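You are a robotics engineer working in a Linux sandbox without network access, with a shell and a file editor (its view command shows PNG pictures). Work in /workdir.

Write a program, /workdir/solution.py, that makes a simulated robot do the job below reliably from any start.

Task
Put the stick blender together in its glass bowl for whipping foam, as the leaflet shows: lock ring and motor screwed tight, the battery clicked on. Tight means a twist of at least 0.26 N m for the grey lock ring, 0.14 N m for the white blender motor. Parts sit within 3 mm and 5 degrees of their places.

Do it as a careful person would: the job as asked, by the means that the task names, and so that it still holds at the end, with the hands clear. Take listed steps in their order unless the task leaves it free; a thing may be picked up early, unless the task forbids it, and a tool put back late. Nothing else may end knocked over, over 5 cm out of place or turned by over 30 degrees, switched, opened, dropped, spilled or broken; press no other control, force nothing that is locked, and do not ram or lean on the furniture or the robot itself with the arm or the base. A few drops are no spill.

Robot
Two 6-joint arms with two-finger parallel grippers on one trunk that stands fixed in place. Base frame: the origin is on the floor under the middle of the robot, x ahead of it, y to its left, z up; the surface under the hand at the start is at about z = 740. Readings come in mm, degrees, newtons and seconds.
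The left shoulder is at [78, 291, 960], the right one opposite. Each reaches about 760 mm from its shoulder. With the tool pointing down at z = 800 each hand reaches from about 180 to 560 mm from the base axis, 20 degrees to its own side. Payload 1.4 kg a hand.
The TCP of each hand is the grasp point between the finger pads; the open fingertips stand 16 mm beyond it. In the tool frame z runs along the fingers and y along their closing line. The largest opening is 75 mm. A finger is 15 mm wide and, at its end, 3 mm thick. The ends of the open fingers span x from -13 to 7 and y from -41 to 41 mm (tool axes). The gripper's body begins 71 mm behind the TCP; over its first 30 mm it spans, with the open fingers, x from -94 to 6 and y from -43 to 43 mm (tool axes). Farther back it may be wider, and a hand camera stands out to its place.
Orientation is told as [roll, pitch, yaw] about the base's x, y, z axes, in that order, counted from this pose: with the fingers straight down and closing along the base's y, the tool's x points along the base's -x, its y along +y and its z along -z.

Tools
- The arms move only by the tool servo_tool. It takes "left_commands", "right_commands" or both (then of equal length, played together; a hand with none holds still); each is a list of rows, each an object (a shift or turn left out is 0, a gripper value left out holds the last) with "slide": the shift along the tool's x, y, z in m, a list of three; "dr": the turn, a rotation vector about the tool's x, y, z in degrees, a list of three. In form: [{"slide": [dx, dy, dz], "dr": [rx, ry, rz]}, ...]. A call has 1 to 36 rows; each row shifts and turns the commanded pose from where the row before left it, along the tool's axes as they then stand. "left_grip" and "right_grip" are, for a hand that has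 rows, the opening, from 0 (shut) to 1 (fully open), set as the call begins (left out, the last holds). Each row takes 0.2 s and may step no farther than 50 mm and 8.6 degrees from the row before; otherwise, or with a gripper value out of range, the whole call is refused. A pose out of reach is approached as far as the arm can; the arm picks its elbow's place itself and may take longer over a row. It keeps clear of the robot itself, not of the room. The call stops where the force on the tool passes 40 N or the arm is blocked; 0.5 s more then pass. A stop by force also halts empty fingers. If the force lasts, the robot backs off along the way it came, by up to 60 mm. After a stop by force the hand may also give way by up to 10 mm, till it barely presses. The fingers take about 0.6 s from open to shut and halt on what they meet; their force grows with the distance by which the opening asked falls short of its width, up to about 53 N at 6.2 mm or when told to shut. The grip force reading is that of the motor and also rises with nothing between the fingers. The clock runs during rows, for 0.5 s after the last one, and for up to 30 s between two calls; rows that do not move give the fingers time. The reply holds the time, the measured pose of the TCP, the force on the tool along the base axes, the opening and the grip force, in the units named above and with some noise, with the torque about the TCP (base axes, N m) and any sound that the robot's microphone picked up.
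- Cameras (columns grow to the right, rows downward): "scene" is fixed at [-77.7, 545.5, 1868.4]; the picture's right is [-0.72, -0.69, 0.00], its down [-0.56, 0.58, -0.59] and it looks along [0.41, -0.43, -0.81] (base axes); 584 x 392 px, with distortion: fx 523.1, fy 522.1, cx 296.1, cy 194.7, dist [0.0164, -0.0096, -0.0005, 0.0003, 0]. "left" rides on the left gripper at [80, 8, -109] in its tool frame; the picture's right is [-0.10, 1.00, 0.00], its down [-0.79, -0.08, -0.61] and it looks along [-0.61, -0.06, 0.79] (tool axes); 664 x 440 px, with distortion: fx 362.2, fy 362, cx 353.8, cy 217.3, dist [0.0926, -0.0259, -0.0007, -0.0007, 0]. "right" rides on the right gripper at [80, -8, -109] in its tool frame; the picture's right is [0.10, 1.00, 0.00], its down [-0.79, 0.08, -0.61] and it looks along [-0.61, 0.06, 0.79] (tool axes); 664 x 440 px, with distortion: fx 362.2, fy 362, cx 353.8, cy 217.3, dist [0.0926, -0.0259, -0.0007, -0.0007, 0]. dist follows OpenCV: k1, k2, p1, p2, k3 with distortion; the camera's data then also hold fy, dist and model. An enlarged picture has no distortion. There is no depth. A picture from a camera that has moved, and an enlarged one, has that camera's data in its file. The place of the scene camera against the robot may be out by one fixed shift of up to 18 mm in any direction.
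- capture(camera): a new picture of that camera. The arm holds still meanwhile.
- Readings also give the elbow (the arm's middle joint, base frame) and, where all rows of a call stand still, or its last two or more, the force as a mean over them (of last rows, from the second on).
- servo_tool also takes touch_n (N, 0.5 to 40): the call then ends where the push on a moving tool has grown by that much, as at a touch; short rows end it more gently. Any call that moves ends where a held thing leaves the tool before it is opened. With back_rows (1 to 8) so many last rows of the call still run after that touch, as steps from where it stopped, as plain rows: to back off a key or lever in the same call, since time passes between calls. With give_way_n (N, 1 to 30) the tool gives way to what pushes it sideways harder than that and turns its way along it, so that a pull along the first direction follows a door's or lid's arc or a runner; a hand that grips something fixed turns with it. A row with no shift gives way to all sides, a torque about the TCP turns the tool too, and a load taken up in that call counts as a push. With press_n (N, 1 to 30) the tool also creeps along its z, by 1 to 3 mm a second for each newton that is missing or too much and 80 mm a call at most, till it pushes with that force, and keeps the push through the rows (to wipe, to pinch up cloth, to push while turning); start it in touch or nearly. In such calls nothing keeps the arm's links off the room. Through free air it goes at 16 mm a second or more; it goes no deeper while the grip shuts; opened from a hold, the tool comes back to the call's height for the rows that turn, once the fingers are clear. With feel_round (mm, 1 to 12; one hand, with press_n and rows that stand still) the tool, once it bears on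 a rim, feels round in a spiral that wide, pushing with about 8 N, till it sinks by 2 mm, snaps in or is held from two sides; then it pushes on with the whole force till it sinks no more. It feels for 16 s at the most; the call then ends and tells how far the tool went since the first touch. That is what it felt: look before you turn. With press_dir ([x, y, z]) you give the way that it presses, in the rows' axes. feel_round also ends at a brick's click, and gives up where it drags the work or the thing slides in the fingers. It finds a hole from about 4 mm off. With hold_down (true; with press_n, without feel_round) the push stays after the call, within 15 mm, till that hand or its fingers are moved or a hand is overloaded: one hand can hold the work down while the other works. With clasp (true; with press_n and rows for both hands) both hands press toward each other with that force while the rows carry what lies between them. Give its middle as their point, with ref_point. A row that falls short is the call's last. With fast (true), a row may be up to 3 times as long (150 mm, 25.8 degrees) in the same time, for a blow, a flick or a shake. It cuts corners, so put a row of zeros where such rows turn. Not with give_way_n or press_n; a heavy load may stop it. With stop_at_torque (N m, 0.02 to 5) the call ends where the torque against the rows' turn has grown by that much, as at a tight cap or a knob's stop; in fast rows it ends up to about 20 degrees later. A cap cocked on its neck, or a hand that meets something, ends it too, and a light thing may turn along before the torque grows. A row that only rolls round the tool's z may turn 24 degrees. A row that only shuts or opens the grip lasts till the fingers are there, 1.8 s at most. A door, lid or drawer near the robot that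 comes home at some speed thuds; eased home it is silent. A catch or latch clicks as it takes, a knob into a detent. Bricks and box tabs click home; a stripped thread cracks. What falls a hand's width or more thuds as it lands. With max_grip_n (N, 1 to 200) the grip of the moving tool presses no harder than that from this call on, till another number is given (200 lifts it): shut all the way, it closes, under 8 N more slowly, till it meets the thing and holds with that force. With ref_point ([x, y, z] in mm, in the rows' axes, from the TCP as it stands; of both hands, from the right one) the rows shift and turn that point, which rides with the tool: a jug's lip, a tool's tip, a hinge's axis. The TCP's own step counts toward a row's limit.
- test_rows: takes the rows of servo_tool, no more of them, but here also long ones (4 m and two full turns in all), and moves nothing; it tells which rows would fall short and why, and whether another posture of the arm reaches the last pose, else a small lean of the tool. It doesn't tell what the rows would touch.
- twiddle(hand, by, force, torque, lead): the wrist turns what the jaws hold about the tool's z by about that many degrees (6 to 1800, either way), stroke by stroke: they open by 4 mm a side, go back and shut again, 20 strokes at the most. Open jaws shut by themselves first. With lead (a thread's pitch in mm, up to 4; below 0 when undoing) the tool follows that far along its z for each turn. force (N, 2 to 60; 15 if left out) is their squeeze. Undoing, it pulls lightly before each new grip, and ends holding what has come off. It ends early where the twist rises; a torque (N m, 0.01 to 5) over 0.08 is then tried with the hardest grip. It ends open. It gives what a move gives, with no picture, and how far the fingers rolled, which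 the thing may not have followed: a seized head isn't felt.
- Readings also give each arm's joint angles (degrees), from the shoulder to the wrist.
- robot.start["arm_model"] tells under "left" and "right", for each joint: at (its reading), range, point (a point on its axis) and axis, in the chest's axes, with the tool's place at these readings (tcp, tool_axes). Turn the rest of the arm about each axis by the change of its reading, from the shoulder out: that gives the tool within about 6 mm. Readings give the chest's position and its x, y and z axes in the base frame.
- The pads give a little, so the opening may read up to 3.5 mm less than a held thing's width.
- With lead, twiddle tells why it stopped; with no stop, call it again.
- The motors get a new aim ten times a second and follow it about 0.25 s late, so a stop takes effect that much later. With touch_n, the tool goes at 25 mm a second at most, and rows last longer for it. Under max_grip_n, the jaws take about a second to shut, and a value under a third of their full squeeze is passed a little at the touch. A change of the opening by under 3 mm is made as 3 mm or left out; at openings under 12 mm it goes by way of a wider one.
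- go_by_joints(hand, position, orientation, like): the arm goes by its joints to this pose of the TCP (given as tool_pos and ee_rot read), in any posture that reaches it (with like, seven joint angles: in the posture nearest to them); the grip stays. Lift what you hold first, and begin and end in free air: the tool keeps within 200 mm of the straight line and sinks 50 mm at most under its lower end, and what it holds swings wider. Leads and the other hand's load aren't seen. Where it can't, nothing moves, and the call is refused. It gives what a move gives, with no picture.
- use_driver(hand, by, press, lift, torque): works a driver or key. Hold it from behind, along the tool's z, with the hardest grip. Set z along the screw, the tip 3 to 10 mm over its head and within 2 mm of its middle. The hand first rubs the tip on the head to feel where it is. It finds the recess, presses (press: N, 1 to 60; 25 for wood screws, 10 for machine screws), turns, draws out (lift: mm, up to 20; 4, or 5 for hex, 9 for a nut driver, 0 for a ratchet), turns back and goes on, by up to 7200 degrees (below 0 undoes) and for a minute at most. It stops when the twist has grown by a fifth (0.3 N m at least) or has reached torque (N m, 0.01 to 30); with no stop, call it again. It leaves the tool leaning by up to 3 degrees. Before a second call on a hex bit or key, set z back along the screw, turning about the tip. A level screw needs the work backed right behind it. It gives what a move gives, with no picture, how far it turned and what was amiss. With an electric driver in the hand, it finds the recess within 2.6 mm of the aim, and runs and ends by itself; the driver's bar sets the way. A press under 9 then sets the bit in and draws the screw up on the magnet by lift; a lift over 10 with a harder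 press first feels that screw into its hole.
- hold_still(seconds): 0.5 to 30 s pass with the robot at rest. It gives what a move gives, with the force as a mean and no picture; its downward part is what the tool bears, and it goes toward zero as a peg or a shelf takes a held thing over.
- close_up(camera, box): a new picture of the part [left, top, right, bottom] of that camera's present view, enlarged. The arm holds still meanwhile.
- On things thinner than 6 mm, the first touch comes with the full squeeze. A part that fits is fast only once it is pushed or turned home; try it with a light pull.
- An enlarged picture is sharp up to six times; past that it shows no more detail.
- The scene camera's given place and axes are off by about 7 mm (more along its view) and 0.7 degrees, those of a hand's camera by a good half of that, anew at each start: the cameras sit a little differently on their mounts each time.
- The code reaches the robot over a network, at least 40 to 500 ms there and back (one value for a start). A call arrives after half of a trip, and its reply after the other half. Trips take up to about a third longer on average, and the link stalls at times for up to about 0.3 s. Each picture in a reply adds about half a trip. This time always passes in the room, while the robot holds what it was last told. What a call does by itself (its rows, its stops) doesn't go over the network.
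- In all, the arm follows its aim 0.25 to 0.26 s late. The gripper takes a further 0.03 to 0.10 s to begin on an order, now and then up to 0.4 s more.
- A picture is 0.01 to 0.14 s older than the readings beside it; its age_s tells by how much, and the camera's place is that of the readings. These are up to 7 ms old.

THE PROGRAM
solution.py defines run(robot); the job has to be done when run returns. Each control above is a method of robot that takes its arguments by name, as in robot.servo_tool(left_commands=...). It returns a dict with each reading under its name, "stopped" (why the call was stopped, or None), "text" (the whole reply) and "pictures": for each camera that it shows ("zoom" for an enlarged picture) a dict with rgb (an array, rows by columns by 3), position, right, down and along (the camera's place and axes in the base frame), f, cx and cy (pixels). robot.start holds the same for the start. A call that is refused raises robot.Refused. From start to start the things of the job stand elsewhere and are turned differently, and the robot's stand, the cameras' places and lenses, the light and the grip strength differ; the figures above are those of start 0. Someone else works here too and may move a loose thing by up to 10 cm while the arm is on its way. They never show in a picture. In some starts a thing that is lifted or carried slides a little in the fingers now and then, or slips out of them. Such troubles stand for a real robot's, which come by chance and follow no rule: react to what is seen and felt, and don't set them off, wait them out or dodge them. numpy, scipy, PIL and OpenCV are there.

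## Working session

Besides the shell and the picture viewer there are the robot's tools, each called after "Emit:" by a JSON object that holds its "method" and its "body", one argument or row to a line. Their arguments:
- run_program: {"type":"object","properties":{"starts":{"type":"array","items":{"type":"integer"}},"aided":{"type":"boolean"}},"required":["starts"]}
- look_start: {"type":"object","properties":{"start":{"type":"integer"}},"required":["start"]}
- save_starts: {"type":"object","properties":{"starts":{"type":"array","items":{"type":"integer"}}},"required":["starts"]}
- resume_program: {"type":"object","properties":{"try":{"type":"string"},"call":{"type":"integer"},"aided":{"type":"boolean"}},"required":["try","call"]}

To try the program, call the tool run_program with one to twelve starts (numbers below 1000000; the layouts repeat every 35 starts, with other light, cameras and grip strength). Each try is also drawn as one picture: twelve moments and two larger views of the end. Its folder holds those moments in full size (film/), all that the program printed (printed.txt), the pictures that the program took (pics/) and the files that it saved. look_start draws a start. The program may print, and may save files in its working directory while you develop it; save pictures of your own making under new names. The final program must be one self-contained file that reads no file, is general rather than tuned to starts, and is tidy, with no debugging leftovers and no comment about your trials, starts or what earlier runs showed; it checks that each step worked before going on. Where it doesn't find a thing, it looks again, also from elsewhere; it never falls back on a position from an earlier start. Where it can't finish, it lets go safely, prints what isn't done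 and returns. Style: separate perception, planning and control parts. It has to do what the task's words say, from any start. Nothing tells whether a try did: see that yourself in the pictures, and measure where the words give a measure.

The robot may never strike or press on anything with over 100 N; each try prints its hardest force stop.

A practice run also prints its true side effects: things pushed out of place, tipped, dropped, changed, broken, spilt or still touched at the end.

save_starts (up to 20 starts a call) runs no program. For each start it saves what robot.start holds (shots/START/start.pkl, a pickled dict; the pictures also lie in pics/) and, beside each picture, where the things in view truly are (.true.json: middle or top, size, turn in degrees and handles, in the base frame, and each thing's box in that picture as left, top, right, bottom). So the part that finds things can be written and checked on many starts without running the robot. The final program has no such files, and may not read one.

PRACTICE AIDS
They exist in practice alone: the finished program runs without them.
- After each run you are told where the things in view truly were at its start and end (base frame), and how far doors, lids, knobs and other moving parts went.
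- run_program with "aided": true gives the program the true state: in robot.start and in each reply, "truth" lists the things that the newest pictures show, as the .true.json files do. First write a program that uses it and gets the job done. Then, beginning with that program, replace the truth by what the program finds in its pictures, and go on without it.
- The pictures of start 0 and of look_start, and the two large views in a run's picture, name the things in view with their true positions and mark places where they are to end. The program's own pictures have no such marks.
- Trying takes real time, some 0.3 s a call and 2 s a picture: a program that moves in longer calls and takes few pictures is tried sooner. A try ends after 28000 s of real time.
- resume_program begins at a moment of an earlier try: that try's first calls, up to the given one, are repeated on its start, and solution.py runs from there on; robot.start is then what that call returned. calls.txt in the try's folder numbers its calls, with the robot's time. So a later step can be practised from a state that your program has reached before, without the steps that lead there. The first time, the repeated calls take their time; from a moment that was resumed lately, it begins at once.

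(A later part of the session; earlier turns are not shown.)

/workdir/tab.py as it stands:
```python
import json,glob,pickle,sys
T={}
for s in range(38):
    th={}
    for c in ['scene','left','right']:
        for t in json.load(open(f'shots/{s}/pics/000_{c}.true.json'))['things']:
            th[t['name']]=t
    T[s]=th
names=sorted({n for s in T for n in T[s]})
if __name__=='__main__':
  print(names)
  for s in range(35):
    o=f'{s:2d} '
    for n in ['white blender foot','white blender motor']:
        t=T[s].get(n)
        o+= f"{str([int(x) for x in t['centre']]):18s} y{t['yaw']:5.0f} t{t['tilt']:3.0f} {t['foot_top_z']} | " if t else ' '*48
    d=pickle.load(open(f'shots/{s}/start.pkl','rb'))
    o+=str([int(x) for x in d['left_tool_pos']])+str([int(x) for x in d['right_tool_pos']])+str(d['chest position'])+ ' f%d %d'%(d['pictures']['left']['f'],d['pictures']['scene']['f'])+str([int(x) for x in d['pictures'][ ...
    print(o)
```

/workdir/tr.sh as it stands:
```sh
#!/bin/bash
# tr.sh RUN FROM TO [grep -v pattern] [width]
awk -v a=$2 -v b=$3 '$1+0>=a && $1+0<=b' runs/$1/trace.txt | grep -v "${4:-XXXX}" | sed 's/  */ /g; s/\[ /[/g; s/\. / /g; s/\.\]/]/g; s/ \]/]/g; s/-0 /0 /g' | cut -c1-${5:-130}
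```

```bash
cd /workdir; cat src/60* src/70* src/dev.py
```

```text
# ======================================================================================
# Control: the hands
# ======================================================================================

class Hand:
    """Moves one arm and takes its pictures, keeping the world's estimate up to date.

    Poses are true poses of the tool. The command runs ahead of the wanted posture by what the
    joints' friction holds back (lead), what loads bend them (give) and what was left over (trim).
    """

    FRICTION = np.array([0.03, 0.28, 0.1, 0.5, 0.55, 0.55])
    STIFFNESS = np.array([170.0, 170.0, 170.0, 10.0, 10.0, 10.0]) * RAD

    def __init__(self, robot, world, side):
        self.robot, self.world, self.side = robot, world, side
        self.command = world.reading[side]
        self.wanted = inverse(side, self.command)
        self.lead, self.trim, self.wrench = np.zeros(6), np.zeros(6), np.zeros(6)
        self.reply = robot.start

    # ---- readings

    @property
    def tool(self):
        return self.world.tool(self.side)

    @property
    def aim(self):
        """The pose that the tool was last meant to take."""
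        reading = self.world.reading[self.side]
        wanted = self.world.tool(self.side, forward(self.side, self.wanted)[0])
        return wanted.nudged(self.world.tool(self.side, reading).twist_to(self.tool))

    @property
    def joints(self):
        return inverse(self.side, self.world.reading[self.side])

    @property
    def opening(self):
        return self.world.opening[self.side]

    @property
    def force(self):
        return np.array(self.reply.get(f"{self.side}_mean force", self.reply[f"{self.side}_ft_force"]))

    @property
    def moment(self):
        return np.array(self.reply[f"{self.side}_moment"])

    def heard(self, sound):
        return sound in self.reply["text"].lower()

    # ---- rows

    def _play(self, commands, grip=None, **options):
        """Sends commanded poses as rows; tells whether they ran to their end."""
        if grip is not None:
            options[f"{self.side}_grip"] = float(np.clip(grip / FULL_OPENING, 0, 1))
        for first in range(0, len(commands), 36):
            rows = []
            for command in commands[first:first + 36]:
                step = self.command.inv() @ command
                slide, turn = step.p.round(1), rotvec(step.R).round(1)
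                self.command = self.command @ Pose(slide, rot(turn))
                rows.append({"slide": (slide / 1000).tolist(), "dr": turn.tolist()})
            self.reply = self.robot.servo_tool(**{f"{self.side}_commands": rows}, **options)
            self.world.note_reply(self.reply)
            if self.reply["stopped"] or self.heard("out of reach"):
                self.command, self.wanted = self.world.reading[self.side], self.joints
                self.lead[:] = 0
                return False
        return True

    def _give(self, joints, wrench):
        motion = jacobian(self.side, joints)
        return (motion[:3].T @ wrench[:3] / (1000 * RAD) + motion[3:].T @ wrench[3:]) / self.STIFFNESS

    def _bearing(self):
        """The force and moment with which the hand bears what it holds."""
        name = self.world.held_by(self.side)
        if name is None:
            return np.zeros(6)
        force = UP * SHAPES[name].weight
        return np.concatenate([force, np.cross(self.world.middle(name) - self.tool.p, force) / 1000])

    def follow(self, postures, push=None, rest=0, **options):
        """Goes through postures, at their end pushing with a force instead of bearing its load."""
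        goal = self._bearing() if push is None else np.concatenate([push, np.zeros(3)])
        commands = [self.command]
        for joints, wrench in zip(postures, np.linspace(self.wrench, goal, len(postures) + 1)[1:]):
            self.lead = np.clip(self.lead + 1.5 * (joints - self.wanted), -self.FRICTION, self.FRICTION)
            self.wanted = joints
            aim = joints + self.lead + self.trim + self._give(joints, wrench)
            aim = np.clip(aim, *(JOINT_RANGE + [1, -1]).T)
            commands += commands[-1].line_to(forward(self.side, aim)[0], 48, 8.4)
        self.wrench = goal
        done = self._play(commands[1:] + commands[-1:] * rest, **options)
        self._check_load()
        return done

    def _check_load(self):
        name = self.world.held_by(self.side)
        if name and self.opening < 0.4 * UPRIGHT_HOLDS[name][0].width:
            self.world.forget(name)
            raise Setback(f"the {name} slipped out of the hand")

    # ---- moves

    def _posture(self, tool):
        """The posture for a true pose near the present one."""
        play = self.world.tool(self.side, self.world.reading[self.side]).twist_to(self.tool)
        return inverse(self.side, self.world.reading_for(self.side, tool.nudged(-play)))

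    def travel(self, goal, grip=None):
        """Goes to a pose, or a posture, round whatever is in the way."""
        room = Surroundings(self.world, self.side)
        joints = room.posture(goal) if isinstance(goal, Pose) else goal
        self.trim[:] = 0
        if not self.follow(room.route(joints, max(self.opening, grip or 0)), rest=1, grip=grip):
            raise Setback(f"the {self.side} hand was stopped on its way")

    def move(self, tool, step=10.0, **options):
        """Goes straight to a pose."""
        postures = [self._posture(pose) for pose in self.aim.line_to(tool, step, 7.0)]
        return self.follow(postures, **options)

    def settle(self, tool, within, tries=4):
        """Comes down on a pose again and again, trimming the command by what it misses."""
        for _ in range(tries):
            miss = self.tool.twist_to(self.aim)
            motion, change = jacobian(self.side, self.joints), self.wanted - self.joints
            change[3:] *= abs(change[3:]) > 0.7
            change[:3] = np.linalg.solve(motion[:3, :3], miss[:3] - motion[:3, 3:] @ change[3:])
            self.trim += np.clip(change, -2, 2) * np.interp(norm(miss[:3]), [0.5, 3], [0.4, 0.85])
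            miss = self.tool.twist_to(tool)
            if norm(miss[:3] * [1, 1, 0.5]) < within and norm(miss[3:]) < 1.5:
                return
            self.peck(tool)

    def peck(self, tool, depth=0.0, **options):
        """Rises a little over a pose and comes down on it, or that far beyond."""
        heights = [4.0, *np.linspace(4.0, -depth, int((4 + depth) / 2.5) + 2)]
        return self.follow([self._posture(tool.shifted(UP * height)) for height in heights], **options)

    def reach(self, tool, within, step=10.0):
        self.move(tool, step)
        self.settle(tool, within)

    def relax(self):
        """Stops pushing, and stays where it is."""
        self.wanted, self.lead = self.joints, np.zeros(6)
        self.follow([self._posture(self.tool.shifted(UP))], push=np.zeros(3))

    def grip(self, opening, **options):
        self._play([self.command], grip=opening, **options)

    # ---- the camera

    def picture(self, box=None):
        if box is None:
            reply = self.robot.capture(camera=self.side)
        else:
            reply = self.robot.close_up(camera=self.side, box=[float(edge) for edge in box])
        picture = Picture(reply["pictures"][self.side if box is None else "zoom"])
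        self.world.place_camera(self.side, picture)
        return picture

    def picture_of(self, points, margin):
        """An enlarged picture of the part of the view that shows those points."""
        lens = self.world.lens[self.side]
        self.world.place_camera(self.side, lens)
        pixels = np.clip(lens.project(points), 0, lens.size)
        low, high = pixels.min(axis=0), pixels.max(axis=0)
        border = 2 * margin / lens.mm_per_pixel(points.mean(axis=0))
        share = max(((high - low + border) / lens.size).max(), 0.3)
        if share > 0.9:
            return self.picture()
        half = lens.size * share / 2
        middle = np.clip((low + high) / 2, half, lens.size - half)
        return self.picture([*(middle - half), *(middle + half)])


# ======================================================================================
# Control: the job
# ======================================================================================

class Job:
    """Takes the leaflet's steps in turn, checking each one."""

    TABLE_AREA = ((200, -550), (800, 550))
    # x, y (to the hand's own side), tilt and roll of the poses from which the table is surveyed
    OVERVIEWS = ((330, 290, 8, 15), (400, 120, 12, -80), (240, 110, 3, -45), (290, 230, 3, 80))

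    def __init__(self, robot):
        self.world = World(robot.start)
        self.hands = {side: Hand(robot, self.world, side) for side in SIDES}
        self.site = None
        self.world.put("board", Pose([560, -30, TABLE_TOP + BOARD_THICKNESS]),
                       spread([45, 70, 1.5], [0.02, 0.02, 3]))

    # ---- looking

    def park(self, side, grip=None):
        hand = self.hands[side]
        if abs(hand.joints - parked(side)).max() > 4:
            hand.travel(parked(side), grip)

    def calibrate(self):
        for side in SIDES:
            self.park(side)
        for side, hand in self.hands.items():
            for opening in (FULL_OPENING, 15):
                hand.grip(opening)
                self.world.see_fingers(side, hand.picture([160, 110, 550, 370]))

    def survey(self):
        world, shots = self.world, []
        for side, hand in self.hands.items():
            for x, y, tilt, roll in self.OVERVIEWS:
                pose = facing_out(side, np.array([x, y * SIDES[side], 1010]), tilt, roll * SIDES[side])
                hand.travel(inverse(side, pose), grip=0)
                picture = hand.picture()
                world.see(side, picture, "board", spread(1, 0.2), Picture.green_ends)
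                shots.append((side, picture, world.reading[side]))
            self.park(side)
        for side, picture, reading in shots:
            tool = world.tool(side, reading)
            picture.pose, picture.hands = world.camera(side, tool), [(tool, 0.0)]
        search = TableSearch([picture for _, picture, _ in shots], world.support)
        for name in ("stand", "lid", "bowl", "bush", "battery", "ring", "motor", "foot", "coupling"):
            if name not in world.things:
                find_on_table(world, search, name, self.TABLE_AREA)

    def look(self, side, names, slack, points=None):
        """Measures things in one picture; tells whether all were found."""
        world = self.world
        if points is None:
            points = np.vstack([world.pose(name) @ SHAPES[name].skin for name in names])
        picture = self.hands[side].picture_of(points, 8 + 2 * np.sqrt(slack[0, 0]))
        return all([world.see(side, picture, name, slack) for name in names])

    def note_if_flat(self, name):
        pose, shape = self.world.pose(name), SHAPES[name]
        edge = self.world.board_distance(pose.p)
        if angle_between(pose.axis, UP) < 6 and not -8 < edge < shape.radius + 6:
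            self.world.note_level(name, -BOARD_THICKNESS * (edge > 0))

    # ---- picking up

    def pick(self, name, suits, sides=SIDES):
        world = self.world
        grasp = plan_grasp(world, name, suits, sides)
        if grasp is None:
            raise Setback(f"no grasp of the {name} is clear")
        side, hand = grasp.side, self.hands[grasp.side]
        self.park(OTHER[side])
        hand.travel(grasp.backed_off(50), grip=FULL_OPENING)
        for distance, slack in ((50, spread(4, 5)), (22, spread(1.5, 2))):
            if not self.look(side, [name], slack):
                world.forget(name)
                raise Setback(f"the {name} is not where it was")
            if distance == 50:
                self.note_if_flat(name)
            grasp = plan_grasp(world, name, lambda *_: 0.0, [side], near=grasp)
            if grasp is None:
                raise Setback(f"the grasp of the {name} is not clear after all")
            if distance == 50:
                hand.move(grasp.backed_off(22), rest=1, grip=grasp.hold.opening)
        hand.reach(grasp.backed_off(16), 1.5)
        hand.reach(grasp.tool, 1.5, 6.0)
        before = hand.tool.inv() @ world.pose(name)
        hand.grip(0)
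        if abs(hand.opening + 1 - grasp.hold.width) > 4:
            hand.grip(grasp.hold.opening)
            hand.move(grasp.backed_off(45))
            raise Setback(f"the fingers missed the {name}")
        centring = (grasp.hold.tool().inv().p - before.p) * [0, 1, 0]
        world.put(name, hand.tool @ before.shifted(centring), spread(2, 4), holder=side)
        hand.move(hand.aim.shifted(UP * 12), 6.0)
        hand.move(grasp.backed_off(45), rest=1)
        if not self.look(side, [name], spread(3, 6)):
            print("held thing not seen")
        return hand, grasp.hold

    # ---- setting down

    def seat(self, name):
        joint = JOINTS[name]
        return self.world.pose(joint.base) @ Pose(UP * joint.height)

    def tool_for(self, hand, seat, height):
        """The tool pose nearest to the present one that holds its load that high over a seat."""
        pose = self.world.pose(self.world.held_by(hand.side))
        return hand.tool.turned(swing(pose.axis, seat.axis), pose.p).shifted(seat.along(height) - pose.p)

    def carry_over(self, hand, hold, seat, rise, roll=0.0):
        name = self.world.held_by(hand.side)
        room = Surroundings(self.world, hand.side)
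        plan = room.placement(self.world.things[name].pose, seat, rise, hold.width + 8, roll)
        if plan is None:
            raise Setback(f"the {name} can't be set down as it is held")
        hand.travel(plan[1].shifted(seat.axis * rise))

    def release(self, hand, hold, rise):
        name = self.world.held_by(hand.side)
        hand.relax()
        self.world.put(name, self.world.pose(name), spread(1.5, 2))
        hand.grip(min(hold.width + 12, FULL_OPENING))
        hand.move(hand.tool.shifted(UP * rise))

    def set_down(self, hand, hold, seat):
        self.carry_over(hand, hold, seat, 35)
        hand.reach(self.tool_for(hand, seat, 8), within=2)
        hand.move(self.tool_for(hand, seat, 0), 3.0)
        hand.follow([hand.wanted] * 3, push=-2 * UP, rest=2)
        self.release(hand, hold, 45)

    def suits(self, seats, rise):
        def merit(room, hold):
            for seat in seats:
                plan = room.placement(hold.tool().inv(), seat, rise, hold.width + 8)
                if plan:
                    return plan[0]
            return None
        return merit

    def stand_aside(self, name):
        places = {side: parking_places(self.world, side, name, self.site) for side in SIDES}
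        for sides in (["right"], ["left"]) if name == "motor" else (SIDES,):
            def suits(room, hold):
                return self.suits(places[room.side], 35)(room, hold)
            if plan_grasp(self.world, name, suits, sides):
                break
        hand, hold = self.pick(name, suits, sides)
        room = Surroundings(self.world, hand.side)
        held = self.world.things[name].pose
        place = next(p for p in places[hand.side] if room.placement(held, p, 35, hold.width + 8))
        self.set_down(hand, hold, place)
        self.look(hand.side, [name], spread(3, 4))

    def clear_site(self):
        self.site = choose_site(self.world)
        for name in list(SHAPES)[1:]:
            blocks = free_room(self.world, self.site[None], SHAPES.keys() - {name})[0] < SITE_ROOM
            if blocks or name == "motor" and not is_upright(self.world.pose(name)):
                self.stand_aside(name)

    def place_stand(self):
        hand, hold = self.pick("stand", self.suits([Pose(self.site)], 35))
        self.set_down(hand, hold, Pose(self.site))
        self.look(hand.side, ["stand"], spread(3, 4))
        self.note_if_flat("stand")

    def watch(self, side, point, size):
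        pose = plan_viewpoint(self.world, side, point, size)
        if pose is None:
            print("no viewpoint")
            return False
        self.hands[side].travel(pose, grip=FULL_OPENING)
        return True

    def gate_axis(self, name, gate):
        """The seat, moved sideways to where the gate's guide stands at the gate's height."""
        seat, guide = self.seat(name), self.world.pose(gate.guide)
        level = seat.p[2] + gate.height
        return Pose(guide.along(level - guide.p[2]) - UP * gate.height)

    def look_at_gate(self, hand, name, gate, sides):
        size = max(SHAPES[name].radius, 84 if gate.guide == "bowl" else 25)
        level = self.world.pose(name).p[2]
        zone = self.seat(name).p * LEVEL + UP * level + box_corners((-size, size), (-size, size), (-30, 30)) * 0.75
        names = [name] if name == "lid" and gate.guide == "bowl" else [name, gate.guide]
        if name == "foot":
            zone = None
        for side in sides:
            self.look(side, names, spread(1.5, 2), zone)

    def height_over_seat(self, name):
        return self.world.pose(name).p[2] - self.seat(name).p[2]

    def pass_gate(self, hand, name, gate):
        depth = min(4.0, gate.height - JOINTS[name].stop)
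        for _ in range(6):
            hand.move(self.tool_for(hand, self.gate_axis(name, gate), gate.height + 4), 4.0)
            if gate.play > 5:
                return
            self.look_at_gate(hand, name, gate, SIDES)
            above = self.tool_for(hand, self.gate_axis(name, gate), gate.height + 3)
            hand.settle(above, gate.play, 6)
            hand.peck(above, 3 + depth, rest=2)
            self.look_at_gate(hand, name, gate, [OTHER[hand.side]])
            self.report(hand, name)
            if depth < 3 or self.height_over_seat(name) < gate.height - 1.5:
                return
        raise Setback(f"the {name} does not go in")

    def mount(self, name, sides=SIDES, roll=0.0):
        joint = JOINTS[name]
        goal = self.seat(name).shifted(UP * joint.stop)
        hand, hold = self.pick(name, self.suits([goal], joint.rise - joint.stop), sides)
        self.carry_over(hand, hold, goal, joint.rise - joint.stop, roll)
        size = 95 if "bowl" in (name, joint.base) else 65
        self.watch(OTHER[hand.side], self.seat(name).along(np.mean([g.height for g in joint.gates])), size)
        self.look_at_gate(hand, name, joint.gates[0], SIDES)
        for gate in joint.gates:
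            self.pass_gate(hand, name, gate)
        hand.move(self.tool_for(hand, self.gate_axis(name, gate), joint.stop), 2.0, push=-2 * UP, rest=2)
        self.look_at_gate(hand, name, gate, [OTHER[hand.side]])
        self.report(hand, name)
        self.hand, self.hold = hand, hold

    def let_go(self, name):
        hand = self.hand
        self.release(hand, self.hold, 30 if name in ("foot", "bowl") else JOINTS[name].rise)
        self.world.put(name, self.seat(name), spread(1.5, 1.5))
        self.look_at_gate(hand, name, JOINTS[name].gates[-1], SIDES)
        self.report(hand, name)

    def report(self, hand, name):
        pass

    def steps(self):
        steps = [("calibrate", self.calibrate), ("survey", self.survey), ("clear", self.clear_site),
                 ("stand", self.place_stand)]
        for name in JOINTS:
            steps += [(name, lambda n=name: self.mount(n, roll=-80 * (n in ("ring", "motor")))),
                      (name + "2", lambda n=name: self.let_go(n))]
        return steps


def run(robot):
    job = Job(robot)
    for _, step in job.steps():
        step()


# ---- development hooks (not part of the final program)
import pickle, os, sys, traceback, time, io
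np.set_printoptions(precision=1, suppress=True, linewidth=200)
DEV = dict(calls=0, pics=0, log=[], truth={}, out=None)
def say(*a):
    if DEV['out'] is None: DEV['out'] = open('trace.txt', 'w')
    print(DEV['calls'], *a, file=DEV['out'], flush=True)
class Proxy:
    def __init__(s, robot): s.r = robot; s.start = robot.start; s.Refused = robot.Refused
    def __getattr__(s, n):
        def f(**k):
            DEV['calls'] += 1
            r = getattr(s.r, n)(**k)
            if r.get('pictures'):
                DEV['pics'] += 1; DEV['raw'] = list(r['pictures'].values())[0]
                DEV['truth'] = {x: t for t in r.get('truth') or [] for x in SHAPES if t['name'].replace(' pack', '').endswith(x)}
            else:
                extra = [l for l in r['text'].split('\n') if l.strip() and not l.startswith(('left_', 'right_', 'chest', 'time', 'left joints', 'right joints'))]
                if extra: say('   >>', n, r['stopped'], '|', ' '.join(extra)[:420])
            return r
        return f
class Pk(pickle.Pickler):
    def persistent_id(s, o):
        if isinstance(o, Proxy): return 'robot'
        if isinstance(o, Lathe): return 'shape:' + [k for k, v in SHAPES.items() if v is o][0]
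        if isinstance(o, type) and globals().get(o.__name__) is o and o.__module__ == Pose.__module__: return 'class:' + o.__name__
def unpickle(path, robot=None):
    u = pickle.Unpickler(open(path, 'rb'))
    u.persistent_load = lambda i: robot if i == 'robot' else SHAPES[i[6:]] if i.startswith('shape') else globals()[i[6:]]
    return u.load()
def lean(p): return rotvec(swing(UP, p.axis))[:2]
def drawn(p, items):
    im = (np.exp(p.tone) - 30).clip(0, 255).astype(np.uint8)[..., ::-1].copy()
    for sh, po, c in items:
        X = po @ sh.outline(po.inv() @ p.pose.p, 5 * p.mm_per_pixel(po.p))[0]
        for u in p.project(X[p.shows(X)]): cv2.circle(im, (int(u[0] * 16), int(u[1] * 16)), 10, c, -1, cv2.LINE_AA, 4)
    return im
def hook(cls, name):
    def deco(f):
        old = getattr(cls, name); setattr(cls, name, lambda s, *a, **k: f(old, s, *a, **k))
    return deco
@hook(World, 'see')
def _(old, w, side, p, name, *a, **k):
    w.place_camera(side, p); before = w.pose(name); cam = p.pose
    rec = dict(side=side, name=name, guess=before, cam=cam, hands=p.hands, others=w.solids([name]), pic=DEV['calls'], holder=w.things[name].holder, truth=DEV['truth'].get(name))
    f = old(w, side, p, name, *a, **k)
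    rec['fit'] = f; rec['cov'] = DEV.get('cov'); raw = DEV.get('rawfit'); DEV['log'].append(rec)
    t = DEV['truth'].get(name); sh = w.things[name].shape
    say('see', side[0], name, 'ok' if f else 'FAIL', '%.2f/%.2f' % (raw.score, raw.seen) if raw else '', 'moved', w.middle(name) - before @ sh.middle, '%.1f' % angle_between(before.axis, w.pose(name).axis),
        *(['err', w.middle(name) - t['centre'], 'tilt %.1f/%d' % (angle_between(w.pose(name).axis, UP), t['tilt'])] if t else []))
    p.marks = getattr(p, 'marks', []) + [(sh, raw.pose if raw else before, (0, 200, 0) if f else (0, 0, 255))]
    os.makedirs('o', exist_ok=True); cv2.imwrite('o/%03d.jpg' % DEV['calls'], drawn(p, p.marks))
    d = dict(DEV['raw']); d['rgb'] = cv2.imencode('.png', np.asarray(d['rgb'], np.uint8))[1]; pickle.dump(d, open('o/%03d.pkl' % DEV['calls'], 'wb'))
    return f
@hook(EdgeFitter, 'fit')
def _(old, s, guess, cov, *a, **k):
    DEV['cov'] = cov; DEV['rawfit'] = old(s, guess, cov, *a, **k); return DEV['rawfit']
@hook(Hand, '_play')
def _(old, h, commands, *a, **k):
    r = old(h, commands, *a, **k)
    DEV['log'].append(dict(side=h.side, call=DEV['calls'], cmd=inverse(h.side, h.command), q=h.joints, wanted=h.wanted.copy(), lead=h.lead.copy(), trim=h.trim.copy(), wrench=h.wrench.copy(), F=h.force, M=h.moment, held=h.world.held_by(h.side), w=h.opening))
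    names = [f.name for f in traceback.extract_stack() if f.name not in ('<lambda>', '_', 'follow')]
    say(' ', h.side[0], '.'.join(names[-2:]), len(commands), h.tool.p.round(0), 'miss', forward(h.side, h.wanted)[0].twist_to(h.world.reading[h.side]), 'F', h.force.round(0), 'Mz %.2f' % h.moment[2], 'w', h.opening)
    return r
_plan_grasp = plan_grasp
def plan_grasp(world, name, *a, **k):
    t0 = time.process_time(); g = _plan_grasp(world, name, *a, **k)
    say('plan', name, *([g.side, tuple(vars(g.hold).values()), 'merit %.1f' % g.merit, inverse(g.side, g.tool).round(0)] if g else [None]), '%.1fs' % (time.process_time() - t0))
    return g
def report(job, hand, name):
    w = job.world; d = job.seat(name).inv() @ w.pose(name); T = DEV['truth']; b = JOINTS[name].base
    say('REPORT', name, 'off seat', d.p, lean(d), *(['true', np.array(T[name]['centre']) - T[b]['centre'], T[name]['foot_top_z'], T[b]['foot_top_z'], T[name]['tilt']] if name in T and b in T else []))
Job.report = report
def dump(job, n, nxt):
    for h in job.hands.values(): h.reply = {k: v for k, v in h.reply.items() if k != 'pictures'}
    for l in job.world.lens.values(): l.tone = l.slopes = None
    Pk(open(f'state_{n}.pkl', 'wb')).dump((DEV['calls'], nxt, job)); say('STEP', n); print(n, DEV['calls'], end='; ')
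_run = run
def run(robot):
    robot = Proxy(robot); first = None; job = None
    try:
        if RESUME:
            DEV['calls'], first, job = unpickle(RESUME, robot)
            for h in job.hands.values(): h.reply = robot.start
        else:
            job = Job(robot)
        names = [n for n, _ in job.steps()]
        for n, step in job.steps()[names.index(first) if first in names else 0 if first is None else 99:] + [('end', None)]:
            dump(job, n, n)
            if n == UNTIL or n == 'end': break
            step()
        if 'experiment' in globals(): experiment(job); dump(job, 'after', globals().get('NEXT', n))
    except Exception as e:
        say(traceback.format_exc()); print('EXC', repr(e)); dump(job, 'exc', n)
    finally:
        Pk(open('log.pkl', 'wb')).dump(DEV['log'])
def tell(job, m=''):
    T = {}
    for c in ('scene', 'left', 'right'):
        job.hands['left'].robot.capture(camera=c); T.update(DEV['truth'])
        if all(n in T for n in m.split() if n in SHAPES): break
    say('TRUE', m, ' '.join('%s %s y%d t%d;' % (n[:3], np.array(t['centre']).astype(int) - [*job.site[:2].astype(int), 0], t['yaw'], t['tilt']) for n, t in T.items() if norm(np.array(t['centre'][:2]) - job.site[:2]) < 60))
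```

```bash
cd /workdir; sed -n 280,330p src/30*; sed -n 1,25p src/40*; cat x2.py; cat t_surv.py; cat t_plan.py
```

```text
        z = np.maximum(z, 1)
        column, row = (np.clip(v / z * float(f) + float(c + 0.5), 0, int(n) - 1).astype(np.int32)
                       for v, f, c, n in zip((x, y), picture.focal, picture.centre, picture.size))
        return row * int(picture.size[0]) + column

    def scores(self, shape, pose, shifts, views):
        """How well edges and colour agree with the shape at a pose, for each of many shifts."""
        agreed, counted = 0.0, self.POINTS / 2
        for view in views:
            picture, (edges, _, free) = self.pictures[view], self.layers[view]
            points, tangents = shape.outline(pose.inv() @ picture.pose.p, shape.radius / 4)
            pick = np.linspace(0, len(points) - 1, self.POINTS).astype(int)
            points, tangents = pose @ points[pick], tangents[pick] @ pose.R.T
            normals = picture.normals(points, tangents)[1]
            direction = np.rint(heading(normals.T) / 180 * len(edges)).astype(int) % len(edges)
            index = self._pixel_index(picture, points, shifts)
            seen = free.take(index)
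            agreed = agreed + np.sum(edges.take(index + direction * free.size) * seen, axis=1)
            counted = counted + seen.sum(axis=1)
        return agreed / counted * self.colour_match(shape, pose, shifts, views)

    def colour_match(self, shape, pose, shifts, views):
        if shape.colour is None:
            return np.ones(len(shifts))
        agreed, counted = 0.0, 1.0
        for view in views:
            picture, (_, colours, free) = self.pictures[view], self.layers[view]
            skin = shape.skin[::4]
            skin = skin[~shape.hides(skin, pose.inv() @ picture.pose.p)]
            index = self._pixel_index(picture, pose @ skin, shifts)
            seen = free.take(index)
            agreed = agreed + np.sum(colours[shape.colour].take(index) * seen, axis=1)
            counted = counted + seen.sum(axis=1)
        return np.minimum(0.1 + 1.2 * agreed / counted, 1)

    def verify(self, shape, pose, lean, blockers):
        """Fits a candidate closely, letting it lean that far; the score includes its colour."""
        middle = pose @ shape.middle
        views = self._best_views(np.vstack([middle, pose @ shape.skin[::8]]))
        arm = lever(pose.p - middle)
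        fitter = EdgeFitter([self.pictures[i] for i in views], shape, blockers)
        fit = fitter.fit(pose, arm @ spread([4, 4, 2.5], lean) @ arm.T, (1.0, 0.3))
        if fit:
            fit.score *= self.colour_match(shape, fit.pose, np.zeros((1, 3)), views)[0]
            fit.score *= min(1.0, fit.seen * len(views))
        return fit


# ======================================================================================
# Perception: the estimate of where the hands and the things truly are
# ======================================================================================

class Filter:
    """A Kalman filter whose state is made of named blocks."""

    def __init__(self):
        self.mean, self.covariance, self.blocks = np.zeros(0), np.zeros((0, 0)), {}

    def __getitem__(self, key):
        return self.mean[self.blocks[key]]

    def reset(self, key, covariance, mean=0.0):
        """Adds a block, or forgets all that was known about it."""
        if key not in self.blocks:
            self.blocks[key] = slice(len(self.mean), len(self.mean) + len(covariance))
            self.mean = np.pad(self.mean, (0, len(covariance)))
            self.covariance = np.pad(self.covariance, (0, len(covariance)))
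        self.fade(key, 0.0, covariance)
        self[key][:] = mean

    def fade(self, key, keep, noise):
        block = self.blocks[key]
        self.mean[block] *= keep
def experiment(job):
    for side,hand in job.hands.items():
        def trip():
            hand.travel(inverse(side,facing_out(side,np.array([450,150*SIDES[side],850.]),10,40))); hand.travel(inverse(side,facing_out(side,np.array([560,200*SIDES[side],900.]),50,0))); hand.travel(parked(side))
        trip()
        for k in range(2):
            c=hand.command; e=Rotation.from_matrix(c.R@POINTING_DOWN.T).as_euler('xyz',degrees=True)
            r=hand.robot.go_by_joints(hand=side,position=c.p.tolist(),orientation=e.tolist()); job.world.note_reply(r); say('sync',c.twist_to(job.world.reading[side]),r['time_s'])
            hand.grip(60); trip()
# offline test of calibration + search on logged survey pictures
import pickle,sys,time,glob
for f in sorted(glob.glob('src/[1-4]*.py')): exec(open(f).read())
from tab import T
from vis0 import short
from mos import mosaic
np.set_printoptions(precision=1,suppress=True,linewidth=200,sign=' ')
def draw(p,items,rgb=None):
    im=(np.exp(p.tone)-30).clip(0,255).astype(np.uint8)[...,::-1].copy()
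    for sh,po in items:
        X=po@sh.outline(po.inv()@p.pose.p,3*p.mm_per_pixel(po.p))[0]
        for u in p.project(X[p.shows(X)]): im[int(round(u[1])),int(round(u[0]))]=(0,0,255)
    return im
for run in sys.argv[1:]:
    s=int(run.split('start')[1]); start,log=pickle.load(open(run+'/log.pkl','rb')); w=World(start); pics=[]; o=''
    tr={short(t['name']):t for e in log for t in e['truth']}
    w.put('board',Pose([560,-30,748]),spread([45,70,1.5],[.02,.02,3]))
    t0=time.time()
    for e in log:
        h=e['hand']; p=Picture(e['pic'])
        for k in SIDES: w.note_reading(k,read_pose(e['r'],k)); w.opening[k]=e['r'][k+'_gripper_width']
        if e['tag']=='f': f=w.see_fingers(h,p); o+=' f%.2f'%(f.score if f else 0); continue
        f=w.see(h,p,'board',spread(1,.2),Picture.green_ends); o+=' %.2f'%(f.score if f else 0)
        pics.append((h,p,dict(w.reading),dict(w.opening)))
    for h,p,r,op in pics: p.pose=w.camera(h,w.tool(h,r[h])); p.hands=[(w.tool(k,r[k]),op[k]) for k in SIDES]
    b=w.pose('board'); print(s,o,b.p-tr['board']['centre']-[0,0,4] if 'board' in tr else b.p)
    se=TableSearch([p for _,p,_,_ in pics],w.support); o='  '
    for n in ['stand','lid','bowl','bush','battery','ring','motor','foot','coupling']:
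        f=find_on_table(w,se,n,[(200,-500),(800 if SHAPES[n].radius>50 else 600,500)])
        if f is None: o+=f' {n} MISSING'; continue
        d=w.middle(n)-tr[n]['centre']; dt=angle_between(f.pose.axis,UP)-tr[n]['tilt']
        o+=f" {n[:4]} {f.score:.2f} {norm(d):.0f}/{dt:.0f}"+('!!!' if norm(d)>7 or abs(dt)>10 else '')
    print(o,'%.0fs'%(time.time()-t0),flush=True)
    mosaic([draw(p,[(t.shape,t.pose) for t in w.things.values()]) for _,p,_,_ in pics],4,480,f'v/s{s}.jpg')
# offline planner test on true layouts (lying things point along yaw+90 or -90)
import sys,pickle,time
from solution import *
import solution
from tab import T
from vis0 import short
def world_of(s,sg=1):
    start=pickle.load(open(f'shots/{s}/start.pkl','rb'))
    w=World(start); tr={short(k):t for k,t in T[s].items()}
    if 'board' not in tr or any(n not in tr for n in SHAPES): return None
    w.put('board',Pose(np.array(tr['board']['centre'])+[0,0,4],rot(UP*((tr['board']['yaw']+180)%180-90))),spread(1,1))
    for n,sh in SHAPES.items():
        t=tr[n]; Rm=rot(UP*(t['yaw']+90*sg if t['tilt']>45 else 180))@rot([0,t['tilt'],0]); p=Pose(np.array(t['centre'])-Rm@sh.middle,Rm)
        w.put(n,right_way_round(w,sh,p) if n=='coupling' else p,spread(1,1))
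    for h in SIDES: w.reading[h]=forward(h,parked(h))[0]
    return w
if __name__=='__main__':
  solution.say=lambda *a: None
  for s in map(int,sys.argv[1:]):
    w=world_of(abs(s),1 if s>=0 else -1); t0=time.time()
    if not w: continue
    site=choose_site(w); o='%d %s'%(s,site[:2])
    def do(g,tag=''):
        global o; o+=' |%s%s %s%d %.0f'%(tag,g.name[:2],g.side[0],g.hold.lean,g.merit)+('' if not tag else '@%d,%d%s'%(*g.goal.pose.p[:2],'L'*int(g.goal.pose.axis[2]<.5))); w.put(g.name,g.goal.pose,spread(1,1))
    for k in range(4):
        B=in_the_way(w,site)
        if not B: break
        g=next(filter(None,(plan_parking(w,n,site) for n in B)),None) or plan_unblocking(w,B[0],site,JOINTS)
        if g: do(g,'*')
        else: o+=' BLOCKED'; break
    for i,n in enumerate(SHAPES):
        J=JOINTS.get(n); goal=Goal(w.seat(n).shifted(UP*J.stop),J.gates[0].height+20-J.stop) if J else Goal(Pose(site))
        for k in range(4):
            g=solution.plan_grasp(w,n,[goal]) or plan_parking(w,n,site,goal) or plan_unblocking(w,n,site,list(SHAPES)[i:])
            if not g: o+=' |%s NONE!!'%n; break
            do(g,'' if g.goal is goal else '*')
            if g.goal is goal: break
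        w.put(n,w.seat(n) if J else Pose(site),spread(1,1))
    print(o,'%.0fs'%(time.time()-t0),flush=True)
```

```bash
cd /workdir; ls runs; cat x1.py; ./tr.sh 024_start19 0 1000 "" 170 | tail -70
```

```text
003_start7
004_start21
004_start3
005_start0
006_start18
006_start21
006_start4
007_start3
007_start4
008_start14
008_start2
008_start21
008_start24
008_start28
008_start3
008_start32
009_start3
010_start0
010_start1
010_start12
010_start17
010_start2
010_start20
010_start22
010_start29
010_start5
010_start9
011_start2
011_start9
012_start2
012_start9
013_start19
013_start32
013_start7
014_start14
014_start2
015_start19
015_start7
015_start8
016_start19
017_start19
018_start19
019_start19
020_start19
021_start19
022_start19
023_start19
024_start19
025_start19
def tell(job,side,m=''):
    job.hands[side].robot.capture(camera='scene'); T=DEV['truth']; job.hand.picture(); DEV['truth']={**T,**DEV['truth']}; say('TRUE',m,' '.join('%s %s y%d t%d;'%(n[:3],np.array(t['centre']).astype(int)-[290,-40,0],t['yaw'],t['tilt']) for n,t in DEV['truth'].items() if norm(np.array(t['centre'][:2])-job.site[:2])<60))
def stroke(job,hand,axis,by,push,step=6,**k):
    t=hand.aim; n=int(abs(by)/step)+1
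    return hand.follow([hand._posture(t.turned(rot(-UP*by*(i+1)/n),axis)) for i in range(n)],push=-push*UP,rest=2,**k)
def experiment(job):
    hand=job.hand; o=OTHER[hand.side]; w=job.world; ax=w.pose('ring').p
    job.park(o)
    hand.follow([hand.wanted]*2,push=-10*UP,rest=2)
    for k in range(9):
        for i in range(1 if k<4 else 4):
            ok=stroke(job,hand,ax,160 if k<4 else 40,10,8 if k<4 else 3,stop_at_torque=.3); tell(job,o,round(hand.joints[5]))
            if not ok: break
        if not ok: break
        hand.relax()
        if w.held_by(hand.side): w.put('ring',w.pose('ring'),spread(1,1))
        hand.grip(75); stroke(job,hand,ax,-160,0,8); hand.grip(0); hand.follow([hand.wanted]*2,push=-10*UP,rest=2)
    dump(job,'snug','ring2')
    hand.follow([hand.wanted]*2,push=-10*UP,rest=2)
    for i in range(14):
        if hand.joints[5]>110 or abs(hand.moment[2])>1.2: break
        stroke(job,hand,ax,3,10,1.6); tell(job,o,round(hand.joints[5],1))
530 >> servo_tool None | stops so far: 5, the hardest at 57 N
531 >> servo_tool None | stops so far: 5, the hardest at 57 N
531 l watch.travel 45 [224 50 1038] miss [-5.9 0.9 -0.5 0.1 -0.3 1.2] F [-1 -1 2] Mz 0.07 w 74.7
532 see l battery ok 0.72/0.66 moved [0.5 0.3 -0.5] 0.1 err [4.5 1.1 1.6] tilt 0.8/1
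532 see l motor ok 0.60/0.61 moved [1.3 0.8 0.3] 0.5 err [3.6 -1 0.9] tilt 0.3/0
533 see r battery ok 0.81/0.67 moved [0 0 -0] 0.1 err [3 0.1 1.4] tilt 0.8/1
533 see r motor ok 0.73/0.40 moved [-0.1 0.4 0.1] 0.2 err [3.5 -0.6 1] tilt 0.4/0
534 >> servo_tool None | stops so far: 5, the hardest at 57 N
534 r pass_gate.move 4 [291 -42 1013] miss [-1.3 -0.1 -3.9 0 0.9 -0] F [-2 -1 6] Mz 0.00 w 46.1
535 see l battery ok 0.69/0.64 moved [-0.2 0 0.3] 0.2 err [3.7 -0.7 1.2] tilt 0.8/1
535 see l motor ok 0.63/0.46 moved [1.2 0.2 -0.5] 0.5 err [3.7 -0.3 0.4] tilt 0.4/0
536 see r battery ok 0.76/0.65 moved [0 0 -0] 0.1 err [3.7 -0.7 1.2] tilt 0.8/1
536 see r motor ok 0.82/0.32 moved [0 0.5 0.4] 0.5 err [3.8 0.2 0.8] tilt 0.5/0
537 >> servo_tool None | stops so far: 5, the hardest at 57 N
537 r settle.peck 4 [294 -40 1015] miss [0.6 1.5 -1.3 0.2 0.8 0.2] F [1 1 -0] Mz -0.04 w 46.1
538 >> servo_tool None | stops so far: 5, the hardest at 57 N
538 r settle.peck 4 [293 -41 1014] miss [-0.6 0.1 -2.1 0.2 0.6 0.2] F [2 1 1] Mz 0.00 w 46.1
539 >> servo_tool None | stops so far: 5, the hardest at 57 N
539 r settle.peck 4 [293 -42 1014] miss [-0.1 -0.3 -1.9 0.1 0.3 0.2] F [2 1 1] Mz -0.04 w 46.1
540 >> servo_tool None | stops so far: 5, the hardest at 57 N
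540 r settle.peck 4 [294 -42 1017] miss [0.8 -0.5 0.7 0.1 0.1 0.1] F [1 1 0] Mz -0.01 w 46.1
541 >> servo_tool None | stops so far: 5, the hardest at 57 N
541 r settle.peck 4 [293 -41 1016] miss [0 0 -0.3 0.1 0.1 0.3] F [2 2 0] Mz -0.02 w 46.1
542 >> servo_tool None | stops so far: 5, the hardest at 57 N
542 r pass_gate.peck 8 [293 -41 1012] miss [-0.6 0.8 1.9 0.3 -0.2 0.5] F [1 0 6] Mz 0.02 w 46.1
543 see l battery ok 0.66/0.69 moved [0 0 0] 0.1 err [3 -0.4 0.9] tilt 0.4/0
543 see l motor ok 0.56/0.44 moved [-0.7 -1.2 -0.3] 0.2 err [4.1 -0.9 0.5] tilt 0.6/0
543 REPORT battery off seat [1.6 1.5 7.1] [-0.4 0] true [1 1 74] [978.0, 1020.0] [871.0, 979.0] 0
544 >> servo_tool None | stops so far: 5, the hardest at 57 N
544 r mount.move 3 [293 -42 1012] miss [0.1 0.6 1.6 0.6 -0.5 0.2] F [-1 0 6] Mz -0.02 w 46.1
545 see l battery ok 0.65/0.71 moved [-0.1 0.1 0] 0.1 err [3.1 -0.7 0.4] tilt 0.9/1
545 see l motor ok 0.57/0.44 moved [0.2 -0.4 -0.1] 0.1 err [4.3 -1.3 0.3] tilt 0.6/0
545 REPORT battery off seat [1.1 1 6.7] [-0.3 -0.4] true [1 0 74] [977.0, 1020.0] [871.0, 979.0] 1
545 STEP battery2
546 >> servo_tool None | stops so far: 5, the hardest at 57 N
546 r run.experiment 4 [293 -42 1011] miss [-0.2 0.6 1.2 0.5 -0.6 0.4] F [-1 0 8] Mz -0.07 w 46.1
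547 TRUE battery motor bow [-5 -1 785] y-145 t0; foo [-5 0 819] y105 t0; lid [-5 -1 828] y165 t0; rin [-5 -1 840] y155 t0; mot [-5 0 925] y-76 t0; bat [-4 0 999] y121 t1;
548 >> servo_tool None | stops so far: 5, the hardest at 57 N
548 r run.experiment 4 [292 -42 1010] miss [-0.8 0.4 -0.7 0.3 -0.5 0.5] F [-1 -1 10] Mz -0.03 w 46.1
549 TRUE battery motor bow [-5 -1 785] y-145 t0; foo [-5 0 819] y105 t0; lid [-5 -1 828] y165 t0; rin [-5 -1 840] y155 t0; mot [-5 0 925] y-76 t0; bat [-5 0 997] y122 t0;
550 >> servo_tool None | stops so far: 5, the hardest at 57 N
550 r run.experiment 4 [292 -42 1008] miss [-1.2 0.4 -2.2 -0.1 -0.3 0.7] F [-1 -1 14] Mz -0.01 w 46.1
551 TRUE battery motor bow [-5 -1 785] y-145 t0; foo [-5 0 819] y105 t0; lid [-5 -1 828] y165 t0; rin [-5 -1 840] y155 t0; mot [-5 0 925] y-76 t0; bat [-5 0 996] y122 t0;
552 >> servo_tool None | heard: snap stops so far: 5, the hardest at 57 N
552 r run.experiment 4 [291 -42 1004] miss [-2.1 0.1 -6.1 -0.3 -0.1 0.8] F [0 0 14] Mz -0.06 w 46.1
553 TRUE battery motor bow [-5 -1 785] y-145 t0; foo [-5 0 819] y105 t0; lid [-5 -1 828] y165 t0; rin [-5 -1 840] y155 t0; mot [-5 0 925] y-76 t0; bat [-5 0 992] y122 t0;
554 >> servo_tool None | stops so far: 5, the hardest at 57 N
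554 r run.experiment 4 [291 -44 1003] miss [-1.9 -1.2 -7.4 -0.6 0.2 0.6] F [0 0 20] Mz -0.03 w 46.1
555 TRUE battery motor bow [-5 -1 785] y-145 t0; foo [-5 0 819] y105 t0; lid [-5 -1 828] y165 t0; rin [-5 -1 840] y155 t0; mot [-5 0 925] y-76 t0; bat [-5 0 992] y122 t0;
556 >> servo_tool None | stops so far: 5, the hardest at 57 N
556 r run.experiment 4 [291 -45 1000] miss [-2.2 -2.5 -10.6 -1.1 0.7 0.5] F [0 0 21] Mz -0.03 w 46.1
557 TRUE battery motor bow [-5 -1 785] y-145 t0; foo [-5 0 819] y105 t0; lid [-5 -1 828] y165 t0; rin [-5 -1 840] y155 t0; mot [-5 0 925] y-76 t0; bat [-5 0 992] y122 t0;
558 >> servo_tool None | stops so far: 5, the hardest at 57 N
558 r release.relax 1 [293 -43 1005] miss [2.3 1.5 4.2 1.3 -1 -0.1] F [0 1 12] Mz -0.05 w 46.1
559 >> servo_tool None | stops so far: 5, the hardest at 57 N
559 r release.grip 1 [292 -44 1001] miss [1.5 0.5 0.4 0.8 -0.7 0.1] F [-1 0 5] Mz -0.02 w 59.0
560 >> servo_tool None | stops so far: 5, the hardest at 57 N
560 r release.move 3 [292 -45 1027] miss [-0.2 -0.5 -2 0 -0.3 0.4] F [-2 -1 -2] Mz 0.02 w 59.0
561 see l battery ok 0.70/0.77 moved [-0.5 0.7 0.3] 0.3 err [3.7 -1.4 1] tilt 0.4/0
561 see l motor ok 0.71/0.29 moved [0 -0.3 -0.1] 0.1 err [4.5 -1.8 0.2] tilt 0.6/0
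562 see r battery ok 0.85/0.87 moved [-0.1 0.3 0.1] 0.2 err [3.5 -1 1.1] tilt 0.2/0
562 see r motor ok 0.82/0.32 moved [-0.4 0.7 0.3] 0.2 err [4.1 -1.1 0.5] tilt 0.5/0
562 REPORT battery off seat [-0.1 0.2 0.2] [-0.2 0.2] true [0 0 67] [971.0, 1013.0] [871.0, 979.0] 0
563 TRUE battery motor bow [-5 -1 785] y-145 t0; foo [-5 0 819] y105 t0; lid [-5 -1 828] y165 t0; rin [-5 -1 840] y155 t0; mot [-5 0 925] y-76 t0; bat [-5 0 992] y122 t0;
564 >> servo_tool None | stops so far: 5, the hardest at 57 N
565 >> servo_tool None | stops so far: 5, the hardest at 57 N
565 l park.travel 45 [234 417 1013] miss [-10.6 -1.6 0.8 -0.3 -0.7 1.9] F [1 1 2] Mz 0.05 w 74.7
566 >> servo_tool None | stops so far: 5, the hardest at 57 N
566 r park.travel 34 [243 -421 1007] miss [1.4 0 -4.1 -0.6 1.1 0.1] F [1 -2 1] Mz 0.04 w 59.0
566 STEP after
```

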